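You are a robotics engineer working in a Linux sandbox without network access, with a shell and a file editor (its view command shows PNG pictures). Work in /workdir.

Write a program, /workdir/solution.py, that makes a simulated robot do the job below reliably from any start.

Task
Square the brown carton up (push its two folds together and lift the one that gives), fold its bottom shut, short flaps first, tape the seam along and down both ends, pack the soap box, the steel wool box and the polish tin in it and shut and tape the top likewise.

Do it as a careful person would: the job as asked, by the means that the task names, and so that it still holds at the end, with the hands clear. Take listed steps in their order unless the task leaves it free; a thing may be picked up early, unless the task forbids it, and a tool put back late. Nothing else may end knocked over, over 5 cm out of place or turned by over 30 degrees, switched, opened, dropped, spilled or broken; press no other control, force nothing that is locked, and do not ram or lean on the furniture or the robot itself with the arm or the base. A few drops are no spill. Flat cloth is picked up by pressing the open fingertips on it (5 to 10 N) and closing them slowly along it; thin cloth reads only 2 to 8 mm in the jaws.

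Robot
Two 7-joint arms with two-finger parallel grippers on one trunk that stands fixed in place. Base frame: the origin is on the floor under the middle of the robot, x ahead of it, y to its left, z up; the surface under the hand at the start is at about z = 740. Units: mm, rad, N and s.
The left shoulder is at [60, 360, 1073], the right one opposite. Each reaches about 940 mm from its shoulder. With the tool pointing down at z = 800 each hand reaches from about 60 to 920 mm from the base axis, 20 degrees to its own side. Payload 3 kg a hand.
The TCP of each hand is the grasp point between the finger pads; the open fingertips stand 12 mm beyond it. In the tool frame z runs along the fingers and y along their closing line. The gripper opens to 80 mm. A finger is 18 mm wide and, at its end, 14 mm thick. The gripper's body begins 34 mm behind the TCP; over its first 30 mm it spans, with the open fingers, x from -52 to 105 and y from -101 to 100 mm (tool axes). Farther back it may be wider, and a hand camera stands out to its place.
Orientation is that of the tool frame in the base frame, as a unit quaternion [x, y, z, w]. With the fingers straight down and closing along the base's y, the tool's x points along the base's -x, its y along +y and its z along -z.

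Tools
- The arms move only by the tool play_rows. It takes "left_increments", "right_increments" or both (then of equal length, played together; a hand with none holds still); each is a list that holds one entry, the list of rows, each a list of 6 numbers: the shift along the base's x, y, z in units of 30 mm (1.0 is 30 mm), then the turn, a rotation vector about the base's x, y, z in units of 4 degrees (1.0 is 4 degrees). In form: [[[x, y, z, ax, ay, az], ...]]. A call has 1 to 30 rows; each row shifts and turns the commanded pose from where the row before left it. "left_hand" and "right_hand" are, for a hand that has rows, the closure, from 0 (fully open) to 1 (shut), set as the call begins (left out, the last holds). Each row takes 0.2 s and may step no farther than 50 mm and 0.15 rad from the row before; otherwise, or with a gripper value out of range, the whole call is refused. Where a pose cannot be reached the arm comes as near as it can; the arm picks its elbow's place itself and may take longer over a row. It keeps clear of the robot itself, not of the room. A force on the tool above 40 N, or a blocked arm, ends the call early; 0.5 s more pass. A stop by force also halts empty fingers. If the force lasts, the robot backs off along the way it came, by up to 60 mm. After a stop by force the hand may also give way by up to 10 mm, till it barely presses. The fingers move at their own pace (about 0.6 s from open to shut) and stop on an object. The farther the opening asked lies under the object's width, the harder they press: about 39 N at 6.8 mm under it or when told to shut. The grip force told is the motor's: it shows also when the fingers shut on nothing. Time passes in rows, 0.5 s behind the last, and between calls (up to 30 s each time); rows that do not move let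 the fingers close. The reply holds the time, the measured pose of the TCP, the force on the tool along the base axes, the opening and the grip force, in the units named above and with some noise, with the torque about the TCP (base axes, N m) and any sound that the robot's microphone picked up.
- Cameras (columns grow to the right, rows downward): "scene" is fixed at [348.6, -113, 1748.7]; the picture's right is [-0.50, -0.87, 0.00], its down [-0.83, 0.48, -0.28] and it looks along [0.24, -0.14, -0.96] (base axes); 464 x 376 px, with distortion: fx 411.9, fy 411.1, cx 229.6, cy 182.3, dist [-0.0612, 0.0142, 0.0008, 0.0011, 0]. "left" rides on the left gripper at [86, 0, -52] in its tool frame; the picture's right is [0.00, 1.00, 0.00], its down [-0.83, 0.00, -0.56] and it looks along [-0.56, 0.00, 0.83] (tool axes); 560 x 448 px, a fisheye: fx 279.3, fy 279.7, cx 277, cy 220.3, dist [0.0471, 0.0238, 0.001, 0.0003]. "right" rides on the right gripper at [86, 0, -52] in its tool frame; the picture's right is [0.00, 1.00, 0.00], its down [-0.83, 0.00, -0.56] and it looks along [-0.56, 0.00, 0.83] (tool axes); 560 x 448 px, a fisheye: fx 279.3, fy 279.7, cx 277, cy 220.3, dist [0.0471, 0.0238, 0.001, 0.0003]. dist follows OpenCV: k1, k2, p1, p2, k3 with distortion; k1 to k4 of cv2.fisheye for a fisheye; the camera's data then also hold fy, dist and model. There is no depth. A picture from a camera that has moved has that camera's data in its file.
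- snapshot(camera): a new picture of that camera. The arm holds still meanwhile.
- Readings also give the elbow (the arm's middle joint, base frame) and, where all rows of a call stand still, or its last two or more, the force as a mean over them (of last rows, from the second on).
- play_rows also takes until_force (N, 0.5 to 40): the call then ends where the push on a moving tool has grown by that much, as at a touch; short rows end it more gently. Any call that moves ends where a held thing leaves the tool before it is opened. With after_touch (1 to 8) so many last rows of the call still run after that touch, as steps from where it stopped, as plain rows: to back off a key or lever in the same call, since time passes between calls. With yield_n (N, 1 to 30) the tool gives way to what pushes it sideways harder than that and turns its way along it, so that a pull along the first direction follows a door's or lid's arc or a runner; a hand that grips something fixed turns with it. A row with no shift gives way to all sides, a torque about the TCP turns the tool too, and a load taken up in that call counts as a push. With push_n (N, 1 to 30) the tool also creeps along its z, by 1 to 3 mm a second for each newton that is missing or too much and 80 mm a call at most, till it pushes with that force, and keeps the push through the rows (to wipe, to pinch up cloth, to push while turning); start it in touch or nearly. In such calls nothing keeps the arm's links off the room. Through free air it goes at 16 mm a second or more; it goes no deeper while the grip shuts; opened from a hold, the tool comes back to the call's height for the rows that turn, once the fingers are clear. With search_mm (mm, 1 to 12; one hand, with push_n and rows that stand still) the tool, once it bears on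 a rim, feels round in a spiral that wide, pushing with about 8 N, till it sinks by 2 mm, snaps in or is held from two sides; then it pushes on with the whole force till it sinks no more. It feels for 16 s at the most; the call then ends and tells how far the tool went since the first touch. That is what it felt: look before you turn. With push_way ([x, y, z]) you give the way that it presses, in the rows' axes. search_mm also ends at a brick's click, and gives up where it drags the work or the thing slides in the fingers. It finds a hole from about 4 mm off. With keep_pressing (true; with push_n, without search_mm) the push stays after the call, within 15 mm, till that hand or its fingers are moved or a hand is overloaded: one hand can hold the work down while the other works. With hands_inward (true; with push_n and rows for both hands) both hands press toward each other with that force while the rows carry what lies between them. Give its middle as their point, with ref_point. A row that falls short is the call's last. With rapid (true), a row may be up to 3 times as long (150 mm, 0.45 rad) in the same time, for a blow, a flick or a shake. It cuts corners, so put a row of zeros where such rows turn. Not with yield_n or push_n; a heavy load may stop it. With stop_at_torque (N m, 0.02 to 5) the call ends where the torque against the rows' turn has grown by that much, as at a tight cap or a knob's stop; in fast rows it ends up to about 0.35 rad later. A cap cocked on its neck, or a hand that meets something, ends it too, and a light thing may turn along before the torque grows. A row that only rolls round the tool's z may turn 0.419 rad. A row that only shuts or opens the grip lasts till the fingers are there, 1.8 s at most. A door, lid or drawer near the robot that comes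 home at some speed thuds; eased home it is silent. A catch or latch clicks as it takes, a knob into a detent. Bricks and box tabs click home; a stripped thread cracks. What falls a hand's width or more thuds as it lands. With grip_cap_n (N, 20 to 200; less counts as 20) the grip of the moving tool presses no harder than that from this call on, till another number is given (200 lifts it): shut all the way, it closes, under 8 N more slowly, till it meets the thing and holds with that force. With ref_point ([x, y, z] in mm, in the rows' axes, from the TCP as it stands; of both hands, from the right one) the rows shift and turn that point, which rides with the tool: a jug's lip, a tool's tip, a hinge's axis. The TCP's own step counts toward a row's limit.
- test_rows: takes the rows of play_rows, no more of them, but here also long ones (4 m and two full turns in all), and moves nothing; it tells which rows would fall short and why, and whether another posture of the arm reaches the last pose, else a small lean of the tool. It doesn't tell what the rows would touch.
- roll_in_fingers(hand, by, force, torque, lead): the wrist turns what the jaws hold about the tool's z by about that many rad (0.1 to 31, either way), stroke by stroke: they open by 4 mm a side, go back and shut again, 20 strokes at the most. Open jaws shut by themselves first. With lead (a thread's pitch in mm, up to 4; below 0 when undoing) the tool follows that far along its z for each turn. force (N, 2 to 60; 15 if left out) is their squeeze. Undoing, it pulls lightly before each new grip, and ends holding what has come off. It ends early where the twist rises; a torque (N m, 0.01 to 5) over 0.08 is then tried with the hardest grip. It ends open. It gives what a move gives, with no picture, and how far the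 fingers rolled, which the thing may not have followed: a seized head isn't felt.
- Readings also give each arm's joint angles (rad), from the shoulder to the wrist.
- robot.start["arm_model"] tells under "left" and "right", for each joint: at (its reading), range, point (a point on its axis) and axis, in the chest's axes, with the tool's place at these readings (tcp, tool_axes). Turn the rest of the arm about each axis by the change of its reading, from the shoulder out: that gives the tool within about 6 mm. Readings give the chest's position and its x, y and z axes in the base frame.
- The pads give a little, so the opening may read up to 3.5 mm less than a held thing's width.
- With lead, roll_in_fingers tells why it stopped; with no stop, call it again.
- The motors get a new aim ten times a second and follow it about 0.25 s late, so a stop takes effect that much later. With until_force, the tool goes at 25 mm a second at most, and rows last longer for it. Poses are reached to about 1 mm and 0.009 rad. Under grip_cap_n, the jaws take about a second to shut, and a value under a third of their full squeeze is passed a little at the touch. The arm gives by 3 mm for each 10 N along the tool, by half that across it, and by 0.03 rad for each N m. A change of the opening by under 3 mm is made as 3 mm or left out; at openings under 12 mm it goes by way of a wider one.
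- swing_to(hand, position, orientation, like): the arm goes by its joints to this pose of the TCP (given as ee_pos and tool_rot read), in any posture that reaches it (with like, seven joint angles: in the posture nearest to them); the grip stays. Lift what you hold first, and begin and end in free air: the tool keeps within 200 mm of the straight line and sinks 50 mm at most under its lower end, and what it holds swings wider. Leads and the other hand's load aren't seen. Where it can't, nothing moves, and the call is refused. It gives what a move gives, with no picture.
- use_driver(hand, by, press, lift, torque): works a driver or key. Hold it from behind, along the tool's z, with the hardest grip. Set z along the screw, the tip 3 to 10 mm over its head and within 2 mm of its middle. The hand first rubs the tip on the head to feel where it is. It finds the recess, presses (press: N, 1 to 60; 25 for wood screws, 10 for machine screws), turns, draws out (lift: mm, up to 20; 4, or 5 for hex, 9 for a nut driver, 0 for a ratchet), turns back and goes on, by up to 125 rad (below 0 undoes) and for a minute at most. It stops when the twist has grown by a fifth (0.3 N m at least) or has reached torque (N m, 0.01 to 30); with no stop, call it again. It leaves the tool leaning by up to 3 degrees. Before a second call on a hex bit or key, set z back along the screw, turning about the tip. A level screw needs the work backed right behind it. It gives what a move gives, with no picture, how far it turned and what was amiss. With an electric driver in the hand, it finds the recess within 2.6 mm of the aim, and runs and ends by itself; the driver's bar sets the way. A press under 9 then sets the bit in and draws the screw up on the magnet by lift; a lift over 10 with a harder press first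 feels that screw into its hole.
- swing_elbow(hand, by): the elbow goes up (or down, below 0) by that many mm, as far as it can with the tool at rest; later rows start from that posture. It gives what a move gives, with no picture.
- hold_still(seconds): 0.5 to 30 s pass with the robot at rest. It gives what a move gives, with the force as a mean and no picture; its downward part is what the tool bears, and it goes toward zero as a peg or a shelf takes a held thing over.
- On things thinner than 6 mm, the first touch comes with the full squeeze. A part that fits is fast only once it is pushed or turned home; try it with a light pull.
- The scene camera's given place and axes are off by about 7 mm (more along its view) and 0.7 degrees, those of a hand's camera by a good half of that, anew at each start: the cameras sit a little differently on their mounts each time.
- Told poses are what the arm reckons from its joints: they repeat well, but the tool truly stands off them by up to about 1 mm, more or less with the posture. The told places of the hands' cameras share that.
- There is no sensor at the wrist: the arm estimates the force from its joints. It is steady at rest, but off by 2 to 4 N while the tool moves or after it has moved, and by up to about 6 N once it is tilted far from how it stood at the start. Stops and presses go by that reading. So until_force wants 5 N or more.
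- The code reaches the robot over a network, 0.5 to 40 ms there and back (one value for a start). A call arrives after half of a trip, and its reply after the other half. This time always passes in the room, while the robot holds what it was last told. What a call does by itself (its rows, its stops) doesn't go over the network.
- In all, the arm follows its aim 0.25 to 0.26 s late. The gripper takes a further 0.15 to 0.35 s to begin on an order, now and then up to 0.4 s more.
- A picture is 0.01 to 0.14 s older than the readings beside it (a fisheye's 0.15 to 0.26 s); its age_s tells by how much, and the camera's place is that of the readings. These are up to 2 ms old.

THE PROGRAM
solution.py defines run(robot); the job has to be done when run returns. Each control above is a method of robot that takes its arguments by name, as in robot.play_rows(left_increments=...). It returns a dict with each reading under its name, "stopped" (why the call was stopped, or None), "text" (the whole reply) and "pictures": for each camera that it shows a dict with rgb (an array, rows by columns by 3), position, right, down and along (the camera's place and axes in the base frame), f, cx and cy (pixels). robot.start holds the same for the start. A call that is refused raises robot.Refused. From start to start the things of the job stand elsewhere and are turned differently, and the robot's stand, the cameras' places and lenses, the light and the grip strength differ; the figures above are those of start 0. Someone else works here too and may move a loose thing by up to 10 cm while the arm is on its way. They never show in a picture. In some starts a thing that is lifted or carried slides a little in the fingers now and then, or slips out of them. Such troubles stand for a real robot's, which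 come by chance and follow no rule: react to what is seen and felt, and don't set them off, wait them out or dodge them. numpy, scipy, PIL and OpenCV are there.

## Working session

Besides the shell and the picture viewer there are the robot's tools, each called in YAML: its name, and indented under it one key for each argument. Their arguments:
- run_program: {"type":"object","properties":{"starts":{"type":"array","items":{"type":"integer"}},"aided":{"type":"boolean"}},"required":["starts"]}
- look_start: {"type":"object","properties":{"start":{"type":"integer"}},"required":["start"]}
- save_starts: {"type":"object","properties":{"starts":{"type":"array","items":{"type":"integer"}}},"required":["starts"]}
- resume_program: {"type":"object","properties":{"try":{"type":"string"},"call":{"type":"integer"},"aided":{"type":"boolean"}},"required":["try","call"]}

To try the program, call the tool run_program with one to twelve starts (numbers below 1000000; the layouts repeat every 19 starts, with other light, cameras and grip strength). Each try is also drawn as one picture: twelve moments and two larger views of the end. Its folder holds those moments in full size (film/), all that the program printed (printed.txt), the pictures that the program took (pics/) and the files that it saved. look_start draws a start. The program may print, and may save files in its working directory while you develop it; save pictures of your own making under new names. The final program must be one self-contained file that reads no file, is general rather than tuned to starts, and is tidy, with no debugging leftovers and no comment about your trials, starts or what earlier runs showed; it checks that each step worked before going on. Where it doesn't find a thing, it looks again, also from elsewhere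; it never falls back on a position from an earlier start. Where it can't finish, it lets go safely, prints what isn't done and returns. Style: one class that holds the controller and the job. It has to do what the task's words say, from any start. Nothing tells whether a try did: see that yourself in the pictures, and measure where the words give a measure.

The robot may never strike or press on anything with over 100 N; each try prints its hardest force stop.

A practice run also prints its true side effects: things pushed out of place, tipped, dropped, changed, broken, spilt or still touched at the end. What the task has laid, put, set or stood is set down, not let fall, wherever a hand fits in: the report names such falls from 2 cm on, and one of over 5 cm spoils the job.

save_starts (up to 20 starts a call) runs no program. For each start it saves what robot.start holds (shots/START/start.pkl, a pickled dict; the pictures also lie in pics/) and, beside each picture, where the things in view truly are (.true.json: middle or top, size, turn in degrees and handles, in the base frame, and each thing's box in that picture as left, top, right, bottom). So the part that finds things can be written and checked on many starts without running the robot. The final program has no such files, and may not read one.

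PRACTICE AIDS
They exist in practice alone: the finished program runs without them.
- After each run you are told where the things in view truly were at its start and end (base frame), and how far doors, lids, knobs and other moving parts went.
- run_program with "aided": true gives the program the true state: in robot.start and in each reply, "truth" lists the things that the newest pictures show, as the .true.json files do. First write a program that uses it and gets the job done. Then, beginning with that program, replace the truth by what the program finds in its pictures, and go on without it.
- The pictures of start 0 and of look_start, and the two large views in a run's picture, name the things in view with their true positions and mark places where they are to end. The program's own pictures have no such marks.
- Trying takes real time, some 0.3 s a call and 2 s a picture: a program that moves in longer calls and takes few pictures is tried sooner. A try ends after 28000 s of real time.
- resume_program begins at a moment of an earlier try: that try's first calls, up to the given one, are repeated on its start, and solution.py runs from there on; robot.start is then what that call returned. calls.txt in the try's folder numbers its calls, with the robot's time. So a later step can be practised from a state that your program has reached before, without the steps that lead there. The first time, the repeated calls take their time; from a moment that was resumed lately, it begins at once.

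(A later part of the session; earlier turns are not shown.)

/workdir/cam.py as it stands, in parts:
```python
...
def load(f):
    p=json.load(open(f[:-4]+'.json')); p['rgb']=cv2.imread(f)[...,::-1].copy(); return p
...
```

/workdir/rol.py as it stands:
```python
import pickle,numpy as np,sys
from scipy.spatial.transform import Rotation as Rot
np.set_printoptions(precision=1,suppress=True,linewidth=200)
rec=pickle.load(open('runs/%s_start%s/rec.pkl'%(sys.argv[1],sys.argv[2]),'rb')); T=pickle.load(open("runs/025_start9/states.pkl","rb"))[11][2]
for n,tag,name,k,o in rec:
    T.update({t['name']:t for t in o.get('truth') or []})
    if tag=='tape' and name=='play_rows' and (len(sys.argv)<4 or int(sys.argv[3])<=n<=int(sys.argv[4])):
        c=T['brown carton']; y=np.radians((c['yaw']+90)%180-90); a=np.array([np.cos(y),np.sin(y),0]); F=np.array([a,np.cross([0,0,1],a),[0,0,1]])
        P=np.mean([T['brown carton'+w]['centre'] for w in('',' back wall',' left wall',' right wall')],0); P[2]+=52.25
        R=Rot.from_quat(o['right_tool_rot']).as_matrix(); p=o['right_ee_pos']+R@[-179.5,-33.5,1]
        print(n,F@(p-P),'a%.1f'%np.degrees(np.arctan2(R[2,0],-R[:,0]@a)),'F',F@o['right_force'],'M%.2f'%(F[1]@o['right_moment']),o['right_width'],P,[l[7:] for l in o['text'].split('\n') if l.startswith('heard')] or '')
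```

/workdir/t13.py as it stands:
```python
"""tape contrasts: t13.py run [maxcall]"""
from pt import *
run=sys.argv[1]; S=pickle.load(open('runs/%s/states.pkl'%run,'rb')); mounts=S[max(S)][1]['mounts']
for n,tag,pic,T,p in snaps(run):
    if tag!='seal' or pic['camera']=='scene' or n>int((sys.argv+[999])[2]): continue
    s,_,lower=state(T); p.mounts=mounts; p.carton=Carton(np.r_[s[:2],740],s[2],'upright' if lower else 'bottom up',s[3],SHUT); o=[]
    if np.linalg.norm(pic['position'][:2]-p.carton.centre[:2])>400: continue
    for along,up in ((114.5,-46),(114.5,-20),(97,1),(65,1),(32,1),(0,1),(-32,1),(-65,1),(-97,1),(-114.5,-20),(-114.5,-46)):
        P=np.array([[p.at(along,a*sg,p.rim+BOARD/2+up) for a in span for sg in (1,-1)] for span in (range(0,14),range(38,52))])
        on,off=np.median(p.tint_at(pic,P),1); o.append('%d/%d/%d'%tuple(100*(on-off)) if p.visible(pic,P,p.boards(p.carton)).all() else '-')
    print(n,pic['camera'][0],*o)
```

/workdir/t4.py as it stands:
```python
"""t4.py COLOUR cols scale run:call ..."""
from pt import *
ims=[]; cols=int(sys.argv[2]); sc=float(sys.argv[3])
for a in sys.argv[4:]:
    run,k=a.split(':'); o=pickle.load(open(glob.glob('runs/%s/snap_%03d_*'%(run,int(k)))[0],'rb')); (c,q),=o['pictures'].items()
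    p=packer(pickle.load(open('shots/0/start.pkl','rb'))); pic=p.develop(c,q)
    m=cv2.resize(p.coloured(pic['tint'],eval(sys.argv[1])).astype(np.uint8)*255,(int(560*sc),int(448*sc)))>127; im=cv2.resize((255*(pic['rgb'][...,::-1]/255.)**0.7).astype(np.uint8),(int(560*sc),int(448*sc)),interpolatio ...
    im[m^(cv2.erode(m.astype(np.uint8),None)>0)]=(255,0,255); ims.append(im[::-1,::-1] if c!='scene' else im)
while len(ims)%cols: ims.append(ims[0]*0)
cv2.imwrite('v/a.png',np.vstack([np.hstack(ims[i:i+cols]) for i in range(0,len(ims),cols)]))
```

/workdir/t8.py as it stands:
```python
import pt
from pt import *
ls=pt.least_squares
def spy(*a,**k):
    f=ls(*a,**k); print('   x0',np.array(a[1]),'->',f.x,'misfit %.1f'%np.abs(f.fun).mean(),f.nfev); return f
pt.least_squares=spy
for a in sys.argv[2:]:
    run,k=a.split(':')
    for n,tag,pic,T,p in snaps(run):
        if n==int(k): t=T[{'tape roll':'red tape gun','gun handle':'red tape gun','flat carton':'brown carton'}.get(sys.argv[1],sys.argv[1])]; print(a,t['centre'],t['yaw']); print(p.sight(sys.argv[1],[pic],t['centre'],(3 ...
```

View /workdir/v/a.png

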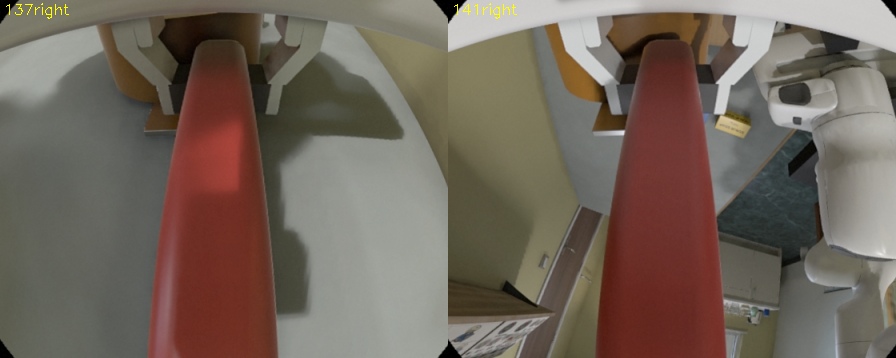

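run_program:
  starts: [22,30,26,37]
  aided: true

```text
start 22: the program ran to its end; ended at 459 s after 243 calls; force stops 0; side effects: none; picture: runs/037_start22/film.png
truly, at the start (base frame, mm): brown carton middle [498.0, -136.0, 742.0], turned -90.0 degrees; soap box middle [595.0, 85.0, 757.0], turned -90.0 degrees; brown carton inside top [453.0, -136.0, 818.0], turned -90.0 degrees; steel wool box middle [312.0, 101.0, 760.0], turned 78.0 degrees; polish tin middle [562.0, 205.0, 756.0], turned 74.0 degrees; brown carton back top flap middle [586.0, -286.0, 751.0], turned to 0.0 degrees (shut 90.0, open 0.0); brown carton back wall middle [498.0, -286.0, 751.0], turned to 178.0 degrees (shut 90.0, open 0.0); brown carton back bottom flap middle [409.0, -286.0, 751.0], turned to 0.0 degrees (shut 90.0, open 0.0); brown carton front top flap middle [587.0, -136.0, 742.0], turned to 0.0 degrees (shut 90.0, open 0.0); carton leaflet middle [789.0, -180.0, 873.0], turned -90.0 degrees; brown carton left top flap middle [583.0, -101.0, 748.0], turned to 0.0 degrees (shut 90.0, open 0.0); red tape gun middle [524.0, -486.0, 769.0], turned 10.0 degrees; brown carton left wall middle [498.0, -101.0, 748.0], turned to 2.0 degrees (shut 90.0, open 0.0); brown carton front bottom flap middle [409.0, -136.0, 742.0], turned to 0.0 degrees (shut 90.0, open 0.0); brown carton left bottom flap middle [413.0, -101.0, 748.0], turned to 0.0 degrees (shut 90.0, open 0.0); orange cloth middle [713.0, 280.0, 766.0], its own corners [[787.0, 243.0, 743.0], [703.0, 328.0, 743.0], [615.0, 335.0, 743.0], [712.0, 156.0, 743.0]], 28% lying open
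truly, at the end (base frame, mm): brown carton middle [496.0, 87.0, 866.0], turned -167.0 degrees; soap box middle [437.0, 355.0, 757.0], turned 1.0 degrees; brown carton inside top [514.0, 12.0, 911.0], turned -167.0 degrees; steel wool box middle [555.0, 378.0, 760.0], turned -180.0 degrees; polish tin middle [438.0, 474.0, 756.0], turned 115.0 degrees; brown carton front bottom flap middle [505.0, 49.0, 917.0], turned to 90.3 degrees (shut 90.0, open 0.0); brown carton right bottom flap middle [441.0, -6.0, 913.0], turned to 90.0 degrees (shut 90.0, open 0.0); brown carton back bottom flap middle [521.0, -26.0, 917.0], turned to 90.2 degrees (shut 90.0, open 0.0); brown carton right wall middle [404.0, -15.0, 866.0], turned to 89.1 degrees (shut 90.0, open 0.0); brown carton back wall middle [530.0, -63.0, 866.0], turned to 90.9 degrees (shut 90.0, open 0.0); brown carton left bottom flap middle [584.0, 29.0, 913.0], turned to 90.0 degrees (shut 90.0, open 0.0); brown carton front top flap middle [496.0, 86.0, 778.0], turned to 1.2 degrees (shut 90.0, open 0.0); brown carton right top flap middle [404.0, -14.0, 782.0], turned to -0.0 degrees (shut 90.0, open 0.0); brown carton back top flap middle [530.0, -63.0, 778.0], turned to 0.7 degrees (shut 90.0, open 0.0)
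truly, parts that move: brown carton back top flap turns from 90 (shut) to 0 (open) degrees: 0 at the start, 0 to 2.3 on the way, 0.7 at the end; brown carton back wall turns from 90 (shut) to 0 (open) degrees: 178 at the start, 45 to 178 on the way, 90.9 at the end; brown carton back bottom flap turns from 90 (shut) to 0 (open) degrees: 0 at the start, 0 to 90.3 on the way, 90.2 at the end; brown carton front top flap turns from 90 (shut) to 0 (open) degrees: 0 at the start, -0.4 to 1.2 on the way, 1.2 at the end; brown carton left top flap turns from 90 (shut) to 0 (open) degrees: 0 at the start, 0 to 0 on the way, -0 at the end; brown carton left wall turns from 90 (shut) to 0 (open) degrees: 2 at the start, 2 to 135 on the way, 89.1 at the end; brown carton front bottom flap turns from 90 (shut) to 0 (open) degrees: 0 at the start, -2 to 90.3 on the way, 90.3 at the end; brown carton left bottom flap turns from 90 (shut) to 0 (open) degrees: 0 at the start, 0 to 143 on the way, 90 at the end

start 30: the program ran to its end; ended at 519 s after 279 calls; force stops 0; side effects: none; picture: runs/037_start30/film.png
truly, at the start (base frame, mm): brown carton middle [660.0, -5.0, 742.0], turned -90.0 degrees; soap box middle [705.0, 173.0, 757.0], turned 142.0 degrees; brown carton inside top [615.0, -5.0, 818.0], turned -90.0 degrees; steel wool box middle [642.0, 293.0, 760.0], turned 139.0 degrees; polish tin middle [545.0, 182.0, 756.0], turned 101.0 degrees; brown carton back bottom flap middle [571.0, -155.0, 751.0], turned to 0.0 degrees (shut 90.0, open 0.0); brown carton back wall middle [660.0, -155.0, 751.0], turned to 178.0 degrees (shut 90.0, open 0.0); brown carton left bottom flap middle [575.0, 30.0, 748.0], turned to 0.0 degrees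 (shut 90.0, open 0.0); brown carton left wall middle [660.0, 30.0, 748.0], turned to 2.0 degrees (shut 90.0, open 0.0); brown carton front bottom flap middle [571.0, -5.0, 742.0], turned to 0.0 degrees (shut 90.0, open 0.0); brown carton back top flap middle [749.0, -155.0, 751.0], turned to 0.0 degrees (shut 90.0, open 0.0); brown carton left top flap middle [745.0, 30.0, 748.0], turned to 0.0 degrees (shut 90.0, open 0.0); brown carton front top flap middle [749.0, -5.0, 742.0], turned to 0.0 degrees (shut 90.0, open 0.0); red tape gun middle [724.0, -386.0, 769.0], turned 10.0 degrees
truly, at the end (base frame, mm): brown carton middle [562.0, 84.0, 792.0], turned 13.0 degrees; soap box middle [499.0, 0.0, 764.0], turned 103.0 degrees; brown carton inside top [580.0, 10.0, 748.0], turned 13.0 degrees; steel wool box middle [654.0, 39.0, 767.0], turned 107.0 degrees; polish tin middle [554.0, 541.0, 756.0], turned 141.0 degrees; brown carton front top flap middle [557.0, 109.0, 872.0], turned to -40.8 degrees (shut 90.0, open 0.0); brown carton left top flap middle [470.0, -16.0, 877.0], turned to -1.1 degrees (shut 90.0, open 0.0); brown carton back top flap middle [603.0, -90.0, 872.0], turned to -40.9 degrees (shut 90.0, open 0.0); brown carton right top flap middle [689.0, 35.0, 877.0], turned to 0.0 degrees (shut 90.0, open 0.0); brown carton left wall middle [471.0, -16.0, 792.0], turned to 89.6 degrees (shut 90.0, open 0.0); brown carton back wall middle [598.0, -65.0, 792.0], turned to 90.4 degrees (shut 90.0, open 0.0); brown carton left bottom flap middle [508.0, -7.0, 746.0], turned to 89.8 degrees (shut 90.0, open 0.0); brown carton front bottom flap middle [571.0, 47.0, 742.0], turned to 90.1 degrees (shut 90.0, open 0.0); brown carton right wall middle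 [689.0, 35.0, 792.0], turned to 89.6 degrees (shut 90.0, open 0.0); brown carton back bottom flap middle [589.0, -28.0, 742.0], turned to 90.0 degrees (shut 90.0, open 0.0); brown carton right bottom flap middle [652.0, 26.0, 746.0], turned to 89.8 degrees (shut 90.0, open 0.0)
truly, parts that move: brown carton back bottom flap turns from 90 (shut) to 0 (open) degrees: 0 at the start, 0 to 90.3 on the way, 90 at the end; brown carton back wall turns from 90 (shut) to 0 (open) degrees: 178 at the start, 45 to 178 on the way, 90.4 at the end; brown carton left bottom flap turns from 90 (shut) to 0 (open) degrees: 0 at the start, 0 to 145.1 on the way, 89.8 at the end; brown carton left wall turns from 90 (shut) to 0 (open) degrees: 2 at the start, 2 to 135 on the way, 89.6 at the end; brown carton front bottom flap turns from 90 (shut) to 0 (open) degrees: 0 at the start, -1.9 to 90.3 on the way, 90.1 at the end; brown carton back top flap turns from 90 (shut) to 0 (open) degrees: 0 at the start, -73.1 to 2 on the way, -40.9 at the end; brown carton left top flap turns from 90 (shut) to 0 (open) degrees: 0 at the start, -1.2 to 0.1 on the way, -1.1 at the end; brown carton front top flap turns from 90 (shut) to 0 (open) degrees: 0 at the start, -72.8 to 1 on the way, -40.8 at the end

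start 26: the program ran to its end; ended at 569 s after 304 calls; force stops 0; side effects: none; picture: runs/037_start26/film.png
truly, at the start (base frame, mm): brown carton middle [596.0, -46.0, 742.0], turned -65.0 degrees; soap box middle [791.0, 126.0, 757.0], turned 63.0 degrees; brown carton inside top [556.0, -64.0, 818.0], turned -65.0 degrees; steel wool box middle [671.0, 261.0, 760.0], turned -85.0 degrees; polish tin middle [499.0, 141.0, 756.0], turned 133.0 degrees; brown carton back bottom flap middle [578.0, -219.0, 751.0], turned to 0.0 degrees (shut 90.0, open 0.0); brown carton back wall middle [659.0, -182.0, 751.0], turned to 178.0 degrees (shut 90.0, open 0.0); red tape gun middle [674.0, -386.0, 769.0], turned 10.0 degrees; brown carton back top flap middle [740.0, -144.0, 751.0], turned to 0.0 degrees (shut 90.0, open 0.0); brown carton front bottom flap middle [516.0, -83.0, 742.0], turned to 0.0 degrees (shut 90.0, open 0.0); brown carton left bottom flap middle [504.0, -49.0, 748.0], turned to 0.0 degrees (shut 90.0, open 0.0); brown carton left wall middle [581.0, -14.0, 748.0], turned to 2.0 degrees (shut 90.0, open 0.0); brown carton front top flap middle [677.0, -8.0, 742.0], turned to 0.0 degrees (shut 90.0, open 0.0); brown carton left top flap middle [659.0, 22.0, 748.0], turned to 0.0 degrees (shut 90.0, open 0.0); orange cloth middle [863.0, 380.0, 766.0], its own corners [[937.0, 343.0, 743.0], [854.0, 427.0, 743.0], [766.0, 435.0, 743.0], [862.0, 256.0, 743.0]], 28% lying open
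truly, at the end (base frame, mm): brown carton middle [511.0, 84.0, 792.0], turned 14.0 degrees; soap box middle [448.0, 1.0, 764.0], turned 103.0 degrees; brown carton inside top [529.0, 10.0, 748.0], turned 14.0 degrees; steel wool box middle [602.0, 42.0, 767.0], turned -69.0 degrees; polish tin middle [506.0, 545.0, 756.0], turned 173.0 degrees; brown carton front top flap middle [505.0, 108.0, 872.0], turned to -40.9 degrees (shut 90.0, open 0.0); brown carton left top flap middle [421.0, -17.0, 877.0], turned to -1.1 degrees (shut 90.0, open 0.0); brown carton back top flap middle [555.0, -89.0, 872.0], turned to -40.7 degrees (shut 90.0, open 0.0); brown carton right top flap middle [639.0, 36.0, 877.0], turned to 0.0 degrees (shut 90.0, open 0.0); brown carton left wall middle [421.0, -17.0, 792.0], turned to 89.4 degrees (shut 90.0, open 0.0); brown carton back wall middle [549.0, -65.0, 792.0], turned to 90.6 degrees (shut 90.0, open 0.0); brown carton left bottom flap middle [458.0, -8.0, 746.0], turned to 89.8 degrees (shut 90.0, open 0.0); brown carton right wall middle [639.0, 36.0, 792.0], turned to 89.4 degrees (shut 90.0, open 0.0); brown carton front bottom flap middle [520.0, 47.0, 742.0], turned to 90.1 degrees (shut 90.0, open 0.0); brown carton back bottom flap middle [540.0, -28.0, 742.0], turned to 90.0 degrees (shut 90.0, open 0.0); brown carton right bottom flap middle [602.0, 27.0, 746.0], turned to 89.8 degrees (shut 90.0, open 0.0)
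truly, parts that move: brown carton back bottom flap turns from 90 (shut) to 0 (open) degrees: 0 at the start, 0 to 90.3 on the way, 90 at the end; brown carton back wall turns from 90 (shut) to 0 (open) degrees: 178 at the start, 45 to 178 on the way, 90.6 at the end; brown carton back top flap turns from 90 (shut) to 0 (open) degrees: 0 at the start, -72.7 to 1.9 on the way, -40.7 at the end; brown carton front bottom flap turns from 90 (shut) to 0 (open) degrees: 0 at the start, -1.9 to 90.3 on the way, 90.1 at the end; brown carton left bottom flap turns from 90 (shut) to 0 (open) degrees: 0 at the start, 0 to 146.8 on the way, 89.8 at the end; brown carton left wall turns from 90 (shut) to 0 (open) degrees: 2 at the start, 2 to 135 on the way, 89.4 at the end; brown carton front top flap turns from 90 (shut) to 0 (open) degrees: 0 at the start, -73.2 to 0.7 on the way, -40.9 at the end; brown carton left top flap turns from 90 (shut) to 0 (open) degrees: 0 at the start, -1.1 to 0 on the way, -1.1 at the end

start 37: the program ran to its end; ended at 369 s after 198 calls; force stops 0; side effects: none; picture: runs/037_start37/film.png
truly, at the start (base frame, mm): brown carton middle [421.0, -222.0, 742.0], turned -76.0 degrees; soap box middle [525.0, 120.0, 757.0], turned -98.0 degrees; brown carton inside top [378.0, -232.0, 818.0], turned -76.0 degrees; steel wool box middle [493.0, -12.0, 760.0], turned -25.0 degrees; polish tin middle [338.0, 95.0, 756.0], turned 177.0 degrees; brown carton back wall middle [457.0, -367.0, 751.0], turned to 178.0 degrees (shut 90.0, open 0.0); brown carton back bottom flap middle [370.0, -388.0, 751.0], turned to 0.0 degrees (shut 90.0, open 0.0); brown carton back top flap middle [543.0, -346.0, 751.0], turned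 to 0.0 degrees (shut 90.0, open 0.0); brown carton left wall middle [413.0, -187.0, 748.0], turned to 2.0 degrees (shut 90.0, open 0.0); brown carton front bottom flap middle [335.0, -243.0, 742.0], turned to 0.0 degrees (shut 90.0, open 0.0); brown carton front top flap middle [507.0, -201.0, 742.0], turned to 0.0 degrees (shut 90.0, open 0.0); brown carton left bottom flap middle [330.0, -208.0, 748.0], turned to 0.0 degrees (shut 90.0, open 0.0); brown carton left top flap middle [495.0, -167.0, 748.0], turned to 0.0 degrees (shut 90.0, open 0.0); red tape gun middle [524.0, -536.0, 769.0], turned 10.0 degrees
truly, at the end (base frame, mm): brown carton middle [495.0, 84.0, 866.0], turned -169.0 degrees; soap box middle [436.0, 354.0, 757.0], turned 0.0 degrees; brown carton inside top [509.0, 9.0, 911.0], turned -169.0 degrees; steel wool box middle [563.0, 354.0, 760.0], turned 0.0 degrees; polish tin middle [680.0, 366.0, 756.0], turned -143.0 degrees; brown carton front bottom flap middle [501.0, 54.0, 940.0], turned to 53.2 degrees (shut 90.0, open 0.0); brown carton back bottom flap middle [518.0, -37.0, 940.0], turned to 53.3 degrees (shut 90.0, open 0.0); brown carton right bottom flap middle [437.0, -5.0, 915.0], turned to 87.3 degrees (shut 90.0, open 0.0); brown carton back wall middle [524.0, -67.0, 866.0], turned to 90.0 degrees (shut 90.0, open 0.0); brown carton right wall middle [400.0, -12.0, 866.0], turned to 90.0 degrees (shut 90.0, open 0.0); brown carton left bottom flap middle [582.0, 22.0, 915.0], turned to 87.3 degrees (shut 90.0, open 0.0); brown carton front top flap middle [495.0, 84.0, 778.0], turned to 1.2 degrees (shut 90.0, open 0.0); brown carton right top flap middle [400.0, -12.0, 782.0], turned to 0.0 degrees (shut 90.0, open 0.0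); brown carton back top flap middle [524.0, -66.0, 778.0], turned to 0.3 degrees (shut 90.0, open 0.0); brown carton left top flap middle [619.0, 30.0, 782.0], turned to 0.2 degrees (shut 90.0, open 0.0); carton leaflet middle [780.0, -136.0, 873.0], turned -85.0 degrees
truly, parts that move: brown carton back wall turns from 90 (shut) to 0 (open) degrees: 178 at the start, 45 to 178 on the way, 90 at the end; brown carton back bottom flap turns from 90 (shut) to 0 (open) degrees: 0 at the start, 0 to 90.3 on the way, 53.3 at the end; brown carton back top flap turns from 90 (shut) to 0 (open) degrees: 0 at the start, 0 to 2 on the way, 0.3 at the end; brown carton left wall turns from 90 (shut) to 0 (open) degrees: 2 at the start, 2 to 135 on the way, 89.3 at the end; brown carton front bottom flap turns from 90 (shut) to 0 (open) degrees: 0 at the start, -1.9 to 90.3 on the way, 53.2 at the end; brown carton front top flap turns from 90 (shut) to 0 (open) degrees: 0 at the start, -0.4 to 1.2 on the way, 1.2 at the end; brown carton left bottom flap turns from 90 (shut) to 0 (open) degrees: 0 at the start, 0 to 143.8 on the way, 87.3 at the end; brown carton left top flap turns from 90 (shut) to 0 (open) degrees: 0 at the start, 0 to 0.2 on the way, 0.2 at the end
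```

```bash
cd /workdir && sed -i "s/tag=='tape'/tag=='seal' and o.get('right_width',80)<30/" rol.py; ./ll 037 'measured (u|o)|TROUBLE|FAILED|DONE|Error|contrast|inside|leant' 130
```

```text
## 22
 contrast 14 12 71 68 66 65 0
TROUBLE the tape has a gap
 contrast 0
TROUBLE the tape has a gap
FAILED the tape has a gap
## 26
 contrast 12 13 73 70 67 64 47 49 66 71 62 64
 measured on end [541.1 5.4] y13.3 s-0.4 [90. 90. 90. 90.] m0.81 err [1.1 -1.6] 0.5
 measured upright [528. 9.] y13.5 s-0.0 [-1. 1. 1. 0.] m0.80 err [-0.5 -0.5] -0.5
 measured upright [529.2 8.5] y13.9 s-0.5 [-1. 0. -41. -40.] m0.69 err [0.2 -1. ] -0.4
 inside soap box None
 inside soap box None
TROUBLE the soap box is not in its place in the carton
 measured upright [521.3 7.3] y14.3 s-0.5 [-0. 0. -41. -40.] m0.74 err [0.8 -1.2] -0.4
 inside soap box -69
 inside soap box -83
 measured upright [519.3 7.3] y14.4 s-0.6 [-1. 0. -40. -40.] m0.69 err [0.3 -0.7] -0.0
 inside steel wool box None
TROUBLE stopped in row 7 (left hand): the force on the tool changed by as much as was asked; the commanded pose now lies on the ro
 measured upright [517.7 21.7] y6.4 s-6.2 [-3. 1. 47. 77.] m0.45 err [-6.3 12.7] -8.0
 measured upright [523.8 7.9] y14.3 s-0.5 [-1. -0. -40. -41.] m0.76 err [-0.2 -1.1] -0.1
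 inside steel wool box 25
 inside steel wool box None
TROUBLE the steel wool box is not in its place in the carton
FAILED the steel wool box is not in its place in the carton
## 30
 contrast 11 12 71 70 65 62 43 41 64 70 60 61
 measured on end [587.7 8.5] y12.7 s0.0 [90. 90. 90. 90.] m0.85 err [0.2 0. ] 0.3
 measured upright [577.8 9.7] y12.4 s-0.1 [-1. 1. 1. 0.] m0.86 err [-0.2 -0.3] -0.4
 measured upright [577.8 9.3] y12.5 s-0.4 [-0. 0. -41. -41.] m0.75 err [-0.2 -0.7] -0.2
 inside soap box None
 inside soap box -77
 measured upright [569.8 8. ] y13.2 s-0.5 [0. 1. -40. -41.] m0.74 err [0.3 -0.5] -0.1
 inside steel wool box None
TROUBLE stopped in row 7 (left hand): the force on the tool changed by as much as was asked; the commanded pose now lies on the ro
 measured upright [574.4 8.3] y13.1 s-0.5 [-1. -1. -40. -40.] m0.74 err [0.4 -0.2] -0.5
 inside steel wool box 25
 inside steel wool box None
TROUBLE the steel wool box is not in its place in the carton
FAILED the steel wool box is not in its place in the carton
## 37
TROUBLE the tape gun slid in the fingers
TROUBLE the tape gun slid in the fingers
TROUBLE the tape gun slid in the fingers
TROUBLE a pose was out of reach
FAILED a pose was out of reach
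```

```bash
cd /workdir && ./lg 037 37 8 8 | cut -c1-200 | grep -v "^@[0-9]* [\[TBy]" | head -40; python3 rol.py 037 22 140 160; ./lg 037 30 11 12 | cut -c1-140 | head -24; cat pk.py; ls runs/037_start37 | grep 'snap_1[3-9]' | tr '\n' ' '
```

```text
== step 8 seal [] after call 123 t=236
@124 L-3,3,1 w80 R-1,1,1 w80 [494,85,866] y-167 t90 B0,0,87,86 T0,0,0,0 W89
@125 L-2,-4,12 w80 R0,7,10 w80 [494,86,866] B90,90,90,90
@127 L0,2,0 w80 R0,3,9 w80 [495,84,866] B90,50,90,90 T2,0,0,0
@129 L-2,-1,14 w80 B90,90,90,90
@130 L-3,1,17 w80 R0,2,0 w80 [494,85,866]
 found tape roll [559.4 -520.1] 15 err [-0.7 2. ] 0
 found gun handle [442.5 -567.8] 11 err [2.7 -0.2] 0.7
 handle 45610 changed 0.000 end row 374
@138 R1,0,-4 w22
 handle 13018 changed 4.035 end row 364
TROUBLE the tape gun slid in the fingers
 found tape roll [561.7 -517.5] 15 err [0. 2.3] 0
 found gun handle [445.8 -568.6] 12 err [3. 0.9] 0.1
 handle 46289 changed 1.147 end row 376
@161 R0,0,-5 w22
 handle 15026 changed 3.665 end row 420
TROUBLE the tape gun slid in the fingers
TROUBLE the tape gun slid in the fingers
@179 L-2,3,2 w80 [495,85,866] y-169 B66,63,88,88
 measured bottom up [536.7 19. ] y47.5 s-21.5 [67. 99. 38. -21.] m0.54 err [27.2 10.5] 36.6
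 measured bottom up [469.9 39.2] y99.5 s-0.6 [91. 51. 0. -6.] m0.62 err [-39.6 30.7] 88.6
 note: right hand out of reach, approached as far as the arm can: row 20 (row 20: the arm is stretched; short by 11 mm and 0.087 rad)
TROUBLE a pose was out of reach
 note: right hand out of reach, approached as far as the arm can: row 1 (row 1: the arm is stretched; short by 4 mm and 0 rad)
FAILED a pose was out of reach
140 [95.3 -0.4 71.5] a76.0 F [ 1.  -1.1 -5.9] M0.36 21.8 [510.    8.8 918.2] 
142 [136.1  -0.6  32.1] a76.0 F [ 0.9 -0.7 -5.9] M0.45 21.8 [510.    8.8 918.2] 
143 [131.   -0.4 -44.6] a76.1 F [ 0.8 -0.7 -4.2] M0.38 21.8 [510.    8.8 918.2] 
144 [123.9  -0.6 -44. ] a74.9 F [ 5.1 -0.7 -4.2] M-0.23 21.8 [510.    8.8 918.2] ['rip']
145 [123.5  -1.8  -9.1] a74.5 F [ 5.8 -2.1 -6.6] M-0.50 22.0 [510.    8.8 918.2] ['rip']
146 [97.6  0.2 20.8] a76.2 F [ 1.2 -2.2 -3.5] M0.40 21.8 [510.    8.8 918.2] 
147 [98.   0.2 13.8] a76.0 F [ 0.9 -1.4  3.1] M0.38 21.8 [510.    8.8 918.2] ['rip']
148 [61.2  0.7 13.6] a71.7 F [ 2.4 -0.2  0.1] M0.22 21.8 [510.    8.8 918.2] ['rip, rip']
149 [61.2  1.  13.6] a71.9 F [ 1.4 -0.7  1.2] M0.32 21.8 [510.    9.  918.2] 
150 [61.1  1.  13.7] a71.8 F [ 1.9 -0.8 -0.5] M0.28 21.8 [510.    8.8 918.2] 
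151 [-102.7    1.9   12.8] a42.6 F [-0.4  0.1 -0.3] M0.05 21.8 [510.    8.5 918.2] ['rip, rip, rip, rip, rip']
152 [-137.1    0.7  -17.5] a45.3 F [ 0.2 -0.3 -3.9] M0.48 21.8 [510.    8.5 918.2] 
153 [-128.2    0.8  -19.9] a43.5 F [-6.1 -0.6 -1.8] M1.20 21.8 [511.8   9.5 918.2] ['rip']
154 [-127.3    0.9  -47.4] a43.3 F [-5.1 -1.4 -3.5] M1.15 22.0 [511.8   9.5 918.2] ['rip']
155 [-128.     1.   -47.2] a51.3 F [-5.9 -1.3 -5.6] M1.32 22.0 [511.8   9.8 918.2] ['snap']
156 [-151.7    1.4  -37.4] a49.9 F [ 0.1 -1.3 -5.7] M0.45 22.0 [511.8   9.5 918.2] 
157 [-150.8    1.1   52.6] a69.7 F [ 1.5 -1.9 -4.7] M0.42 22.0 [511.8   9.5 918.2] 
158 [-151.2   -0.    52.8] a69.9 F [ 1.4 -2.  -4.6] M0.41 22.0 [511.2  10.2 918.2] 
159 [-152.3   -0.6   52. ] a69.9 F [ 1.  -1.7 -4.2] M0.51 22.0 [511.2  10.2 918.2] 
160 [  39.2 -542.  -100.2] a0.3 F [-1.6  1.1 -4.2] M0.03 21.8 [511.2  10.2 918.2] 
== step 11 pack ['soap box', -1] after call 210 t=396
@211 L-1,2,-1 w80 R0,2,1 w80 [561,85,792] y12 t90 B90,90,89,89 T-41,-40,0,0 W89
 inside soap box None
 found soap box [554.5 419.7] 0 err [-0.5 -2.3] -1
@227 [551,83,792]
@228 [548,82,792] y13
@230 L-2,1,-2 w70 [551,83,792]
@231 [552,83,792] T-40,-40,0,0
 inside soap box -77
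 measured upright [569.8 8. ] y13.2 s-0.5 [0. 1. -40. -41.] m0.74 err [0.3 -0.5] -0.1
== step 12 pack ['steel wool box', 1] after call 237 t=444
 inside steel wool box None
 found steel wool box [677. 420.8] 0 err [0. -1.2] 0
@253 [554,83,792]
 note: stopped in row 7 (left hand): the force on the tool changed by as much as was asked; the commanded pose now lies on the row's line, a
TROUBLE stopped in row 7 (left hand): the force on the tool changed by as much as was asked; the commanded pose now lies on the row's line, 
@255 L-2,1,7 w19 [556,83,792] T-40,-40,-1,0
@256 L-2,3,-1 w20
 measured upright [574.4 8.3] y13.1 s-0.5 [-1. -1. -40. -40.] m0.74 err [0.4 -0.2] -0.5
 inside steel wool box 25
@266 L-1,2,5 w0
@267 L-1,2,-2 w0 [562,84,792]
 inside steel wool box None
TROUBLE the steel wool box is not in its place in the carton
import pickle,numpy as np,sys
from scipy.spatial.transform import Rotation as Rot
np.set_printoptions(precision=0,suppress=True,linewidth=200)
rec=pickle.load(open('runs/%s_start%s/rec.pkl'%(sys.argv[1],sys.argv[2]),'rb')); T=pickle.load(open("runs/025_start9/states.pkl","rb"))[11][2]
for n,tag,name,k,o in rec:
    T.update({t['name']:t for t in o.get('truth') or []})
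    if tag=='pack' and name=='play_rows':
        c=T['brown carton']; y=np.radians((c['yaw']+90)%180-90); a=np.array([np.cos(y),np.sin(y),0]); F=np.array([a,np.cross([0,0,1],a),[0,0,1]])
        P=np.mean([T['brown carton'+w]['centre'] for w in('',' back wall',' left wall',' right wall')],0); P[2]=743.5
        R=Rot.from_quat(o['left_tool_rot']).as_matrix(); p=F@(o['left_ee_pos']+R@[0,0,12]-P)
        if abs(p[1])<80 and p[2]<100: print(n,p,'F',F@o['left_force'],'w%.0f'%o['left_width'],*['%s%s'%(g[:4],F@(T[g]['centre']-P)) for g in('polish tin','soap box','steel wool box') if abs((F@(T[g]['centre']-P))[1])<90])
snap_132_right.pkl snap_133_right.pkl snap_137_right.pkl snap_141_right.pkl snap_142_scene.pkl snap_155_right.pkl snap_156_right.pkl snap_160_right.pkl snap_164_right.pkl snap_165_scene.pkl snap_177_scene.pkl snap_184_left.pkl snap_185_right.pkl snap_189_left.pkl snap_190_right.pkl snap_192_scene.pkl 
```

```bash
cd /workdir && python3 pk.py 037 30; ls runs/037_start22 | grep 'snap_1[67]' | tr '\n' ' '; ls runs/037_start30 runs/037_start26 | grep 'snap_2[2-9].*left' | tr '\n' ' '; python3 t13.py 037_start22 178
```

```text
220 [-13.  20.  81.] F [-0.  1. -3.] w50 soap[-13.  11.  78.]
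221 [-23.  20.  48.] F [-0.  4. -0.] w50 soap[-23.  10.  46.]
222 [-23.  19.  28.] F [-1.  3. -4.] w50 soap[-24.   9.  26.]
223 [-24.  19.  28.] F [-1.  3. -2.] w68 soap[-27.  11.  20.]
224 [-23.  20.  68.] F [-1.  1. -2.] w68 soap[-27.  11.  20.]
225 [15. 20. 56.] F [-0.  2. -0.] w0 soap[-27.  11.  20.]
226 [15. 20. 26.] F [-1.  2. -0.] w0 soap[-27.  11.  20.]
227 [ 6. 20. 23.] F [ 2.  1. -0.] w0 soap[-34.  10.  20.]
228 [10. 20. 25.] F [0. 3. 1.] w35 soap[-48.  11.  20.]
229 [10. 19. 25.] F [-1.  2.  4.] w70 soap[-65.  10.  20.]
230 [ 9. 20. 29.] F [-2.  2. -2.] w70 soap[-65.  10.  20.]
247 [ 8. 21. 81.] F [-1.  1. -2.] w52 soap[-65.   9.  20.] stee[ 9. 10. 76.]
248 [14. 21. 53.] F [-0.  1. -0.] w52 soap[-65.   9.  20.] stee[15. 10. 48.]
249 [14. 21. 32.] F [ 0.  1. -1.] w52 soap[-65.   9.  20.] stee[15. 10. 28.]
250 [14. 20. 32.] F [-0.  1. -1.] w70 soap[-65.   9.  20.] stee[17. 10. 22.]
251 [14. 21. 72.] F [ 2.  1. -2.] w70 soap[-65.   9.  20.] stee[17. 10. 22.]
252 [-24.  20.  57.] F [ 2.  4. -1.] w0 soap[-65.   9.  20.] stee[17. 10. 22.]
253 [-26.  21.  33.] F [-3.  3.  1.] w0 soap[-65.  10.  20.] stee[18. 10. 22.]
255 [-28.  19.  35.] F [-1.  1.  7.] w19 soap[-78.   9.  20.] stee[27. 10. 22.]
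256 [-25.  17.  65.] F [-2.  4. -1.] w20 soap[-78.   9.  20.] stee[27. 10. 22.]
265 [-23.  21.  58.] F [-0.  2. -1.] w0 soap[-78.   9.  20.] stee[27. 10. 22.]
266 [-22.  20.  30.] F [-1.  2.  5.] w0 soap[-78.   9.  20.] stee[27. 10. 22.]
267 [-2. 21. 25.] F [-0.  2. -2.] w0 soap[-78.   9.  20.] stee[43. 10. 24.]
268 [-2. 21. 25.] F [-0.  2. -2.] w35 soap[-78.   9.  20.] stee[61. 11. 24.]
269 [-2. 21. 25.] F [ 0.  1. -0.] w70 soap[-78.   9.  20.] stee[79. 12. 24.]
270 [-6. 21. 30.] F [-1.  1. -1.] w70 soap[-80.   9.  20.] stee[79. 12. 24.]
snap_168_left.pkl snap_169_right.pkl snap_170_left.pkl snap_171_right.pkl snap_173_left.pkl snap_175_left.pkl snap_176_scene.pkl snap_233_left.pkl snap_241_left.pkl snap_244_left.pkl snap_252_left.pkl snap_256_left.pkl snap_259_left.pkl snap_261_left.pkl snap_281_left.pkl snap_286_left.pkl snap_289_left.pkl snap_297_left.pkl snap_232_left.pkl snap_236_left.pkl snap_239_left.pkl snap_241_left.pkl snap_261_left.pkl snap_264_left.pkl snap_272_left.pkl 141 r - - - - - - - - - - -
168 l - - 22/-61/-30 21/-59/-29 21/-58/-28 21/-56/-31 21/-51/0 18/-49/-43 16/-44/-42 1/0/18 -
169 r - - 21/-59/-29 21/-58/-29 22/-61/-30 21/-56/-32 21/-49/0 17/-34/-35 15/-21/-33 -4/16/20 -2/14/17
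170 l - - 22/-61/-29 21/-59/-29 21/-58/-28 21/-55/-30 21/-51/0 18/-49/-42 17/-43/-42 0/0/17 -
171 r - - 22/-59/-28 22/-60/-31 21/-59/-28 22/-55/-29 22/-50/-1 17/-34/-34 14/-18/-30 -2/17/18 0/14/17
173 l 7/3/13 9/0/11 18/-39/-17 18/-39/-20 - - - - - - -
175 l - - - - - - - 21/-59/-29 22/-58/-10 16/-23/-1 15/-20/-5
```

```bash
cd /workdir && python3 t4.py BROWN_OR_TAPE 4 0.7 037_start37:141 037_start37:164 037_start30:272 037_start26:241 037_start26:286 037_start26:287 037_start37:184 037_start37:185; python3 t8.py 'steel wool box' 037_start30:272;  python3 t8.py 'soap box' 037_start26:241
```

```text
037_start30:272 [654.0, 39.0, 767.0] 107.0
   x0 [659.4  28.1 105. ] -> [653.5  36.3 110. ] misfit 9.7 33
   x0 [659.8  22.9 105. ] -> [652.4  37.8 110. ] misfit 13.4 30
None
037_start26:241 [453.0, 2.0, 764.0] 103.0
   x0 [458.2 -13.3 105. ] -> [454.6  -2.9 102.1] misfit 9.5 10
   x0 [458.2 -11.7 105. ] -> [454.2   0.6 100.3] misfit 11.4 16
None
```

View /workdir/v/a.png

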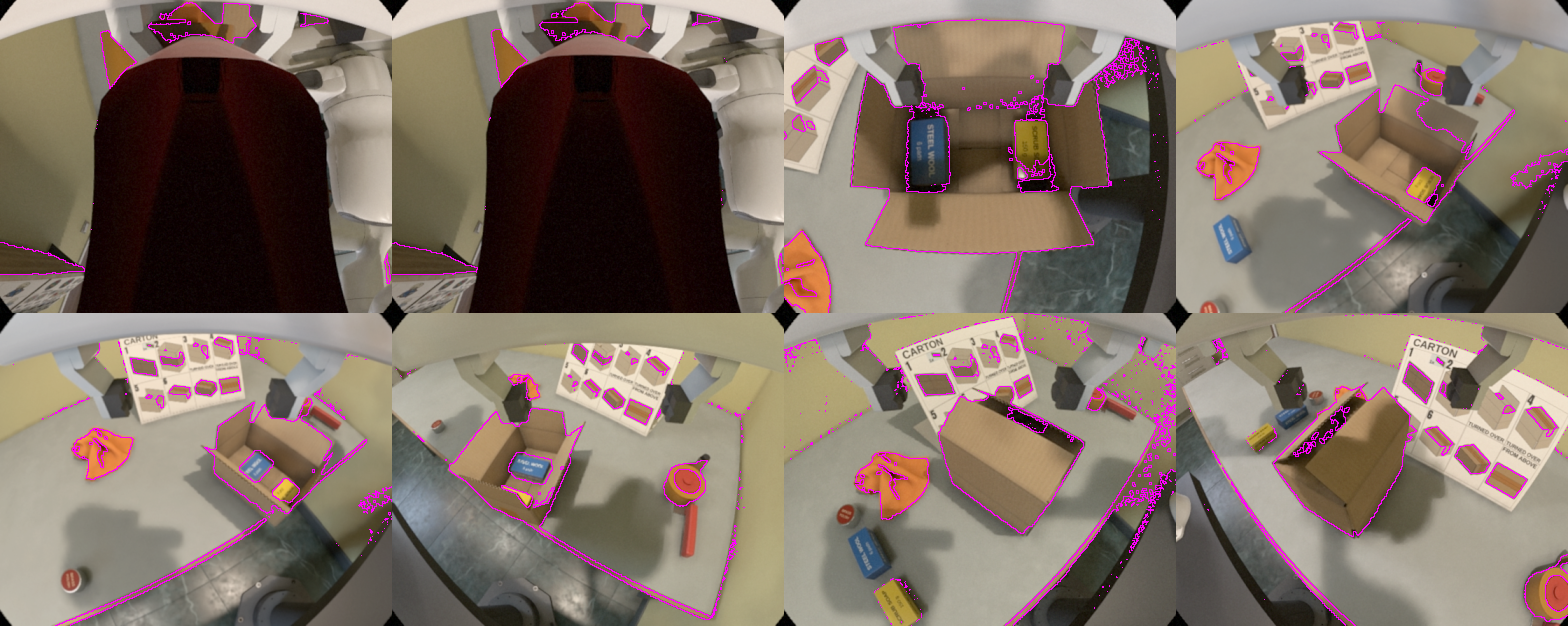

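```bash
cd /workdir && cat > gf.py <<'E'
import pickle,glob,numpy as np,sys
for f in sorted(glob.glob('runs/0*/rec.pkl')):
    rec=pickle.load(open(f,'rb')); 
    if f[5:8]<sys.argv[1]: continue
    print(f[5:-8],*['%.0f'%max([o.get(h+'_gripper_force',0) for *_,o in rec]) for h in('left','right')],end=' | ')
E
python3 gf.py 020; echo; python3 - <<'E'
import pickle,numpy as np
from scipy.spatial.transform import Rotation as Rot
np.set_printoptions(precision=2,suppress=True,linewidth=200)
for r in ('037_start37','037_start22'):
  for n,tag,name,k,o in pickle.load(open('/workdir/runs/%s/rec.pkl'%r,'rb')):
    if 135<=n<=141 or 144<=n<=151 and '37' in r[4:]:
        g=[{a:b for a,b in t.items() if a in('centre','yaw','tilt')} for t in o.get('truth') or [] if t['name']=='red tape gun']
        if 'right_force' in o:
            R=Rot.from_quat(o['right_tool_rot']).as_matrix(); print(n,np.array(o['right_ee_pos']),'F',R.T@o['right_force'],'M',R.T@o['right_moment'],o['right_width'],o['right_gripper_force'],g)
E
```

```text
020_start11 38 1 | 020_start18 33 0 | 020_start7 40 0 | 020_start9 30 0 | 021_start9 30 0 | 022_start9 0 7 | 023_start9 0 0 | 024_start9 31 31 | 025_start9 0 30 | 026_start9 23 30 | 027_start9 24 31 | 028_start9 24 30 | 029_start9 30 31 | 030_start9 0 31 | 031_start0 39 40 | 031_start11 38 38 | 031_start18 33 33 | 031_start7 39 40 | 032_start11 38 0 | 032_start18 32 1 | 032_start3 23 0 | 032_start7 39 0 | 033_start11 38 0 | 033_start18 32 0 | 033_start3 23 0 | 033_start7 39 0 | 034_start11 38 1 | 034_start18 32 0 | 034_start3 24 0 | 034_start7 40 1 | 035_start11 38 0 | 035_start18 32 0 | 035_start3 23 0 | 035_start7 40 0 | 036_start18 32 33 | 037_start22 34 35 | 037_start26 32 32 | 037_start30 29 29 | 037_start37 21 20 | 
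135 [ 489.4 -559.6  770.9] F [-0.49  0.92 -1.7 ] M [-0.09 -0.07 -0.07] 46.0 0.1 [{'centre': [524.0, -536.0, 769.0], 'yaw': 10.0, 'tilt': 0}]
136 [ 489.1 -559.7  770.8] F [-1.36  0.65 -3.9 ] M [-0.13 -0.02  0.05] 22.1 19.5 [{'centre': [524.0, -536.0, 769.0], 'yaw': 10.0, 'tilt': 0}]
138 [ 488.4 -559.5  810.2] F [-0.89  0.24  3.59] M [ 0.02  0.19 -0.07] 22.1 19.6 [{'centre': [523.0, -535.0, 807.0], 'yaw': 11.0, 'tilt': 1}]
139 [ 489.5 -529.1 1029.5] F [-1.34  0.55  3.9 ] M [ 0.14  0.14 -0.03] 22.1 20.2 [{'centre': [521.0, -505.0, 1015.0], 'yaw': 11.0, 'tilt': 19}]
140 [ 593.4   28.3 1172.1] F [-4.   -1.37  2.43] M [0.27 0.3  0.12] 22.1 19.7 [{'centre': [615.0, 48.0, 1142.0], 'yaw': 69.0, 'tilt': 109}]
144 [ 595.3   18.7 1197.3] F [-5.1  -1.89  3.62] M [0.18 0.29 0.15] 22.1 20.5 [{'centre': [617.0, 39.0, 1167.0], 'yaw': 69.0, 'tilt': 109}]
145 [ 595.3   18.7 1197.2] F [-5.2  -1.91  3.62] M [0.17 0.3  0.16] 22.1 20.3 [{'centre': [617.0, 39.0, 1167.0], 'yaw': 69.0, 'tilt': 109}]
146 [ 595.2   18.9 1316.9] F [-4.69 -1.86  3.74] M [0.29 0.19 0.24] 22.1 19.5 [{'centre': [617.0, 39.0, 1287.0], 'yaw': 69.0, 'tilt': 109}]
147 [ 491.2 -559.2  820.5] F [-0.08 -1.04  1.7 ] M [-0.01 -0.17 -0.09] 22.1 20.5 [{'centre': [524.0, -535.0, 808.0], 'yaw': 12.0, 'tilt': 16}]
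148 [ 490.9 -559.3  771.9] F [ 0.59 -0.39 -0.21] M [ 0.07 -0.32 -0.13] 22.1 20.1 [{'centre': [526.0, -534.0, 769.0], 'yaw': 12.0, 'tilt': 0}]
149 [ 490.7 -559.   770.6] F [ 0.23 -0.15 -1.4 ] M [-0.04 -0.11 -0.13] 48.1 0.1 [{'centre': [526.0, -535.0, 769.0], 'yaw': 12.0, 'tilt': 0}]
150 [ 490.4 -558.8  809.9] F [-0.22  0.56  0.7 ] M [ 0.01 -0.13 -0.08] 48.1 0.0 [{'centre': [526.0, -535.0, 769.0], 'yaw': 12.0, 'tilt': 0}]
151 [ 460.8 -559.4  940.5] F [-1.66 -0.34  0.11] M [-0.07 -0.13  0.03] 48.1 0.1 [{'centre': [526.0, -535.0, 769.0], 'yaw': 12.0, 'tilt': 0}]
135 [ 487.8 -509.   770.5] F [ 0.87  1.8  -0.3 ] M [ 0.34 -0.07  0.11] 46.0 0.1 [{'centre': [524.0, -486.0, 769.0], 'yaw': 10.0, 'tilt': 0}]
136 [ 487.7 -509.   770.7] F [ 0.74  0.85 -2.8 ] M [ 0.35 -0.15  0.27] 21.8 33.9 [{'centre': [524.0, -485.0, 769.0], 'yaw': 11.0, 'tilt': 0}]
138 [ 487.  -508.8  810.1] F [-0.03  1.19  5.9 ] M [0.37 0.26 0.15] 21.8 33.8 [{'centre': [523.0, -484.0, 808.0], 'yaw': 11.0, 'tilt': 0}]
139 [ 488.8 -479.4 1030.7] F [1.3  0.64 5.1 ] M [0.19 0.18 0.06] 21.8 34.3 [{'centre': [525.0, -455.0, 1029.0], 'yaw': 11.0, 'tilt': 0}]
140 [ 592.5   26.6 1172. ] F [-5.96 -0.48 -1.14] M [-0.04  0.09  0.36] 21.8 34.3 [{'centre': [618.0, 35.0, 1138.0], 'yaw': 14.0, 'tilt': 90}]
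```

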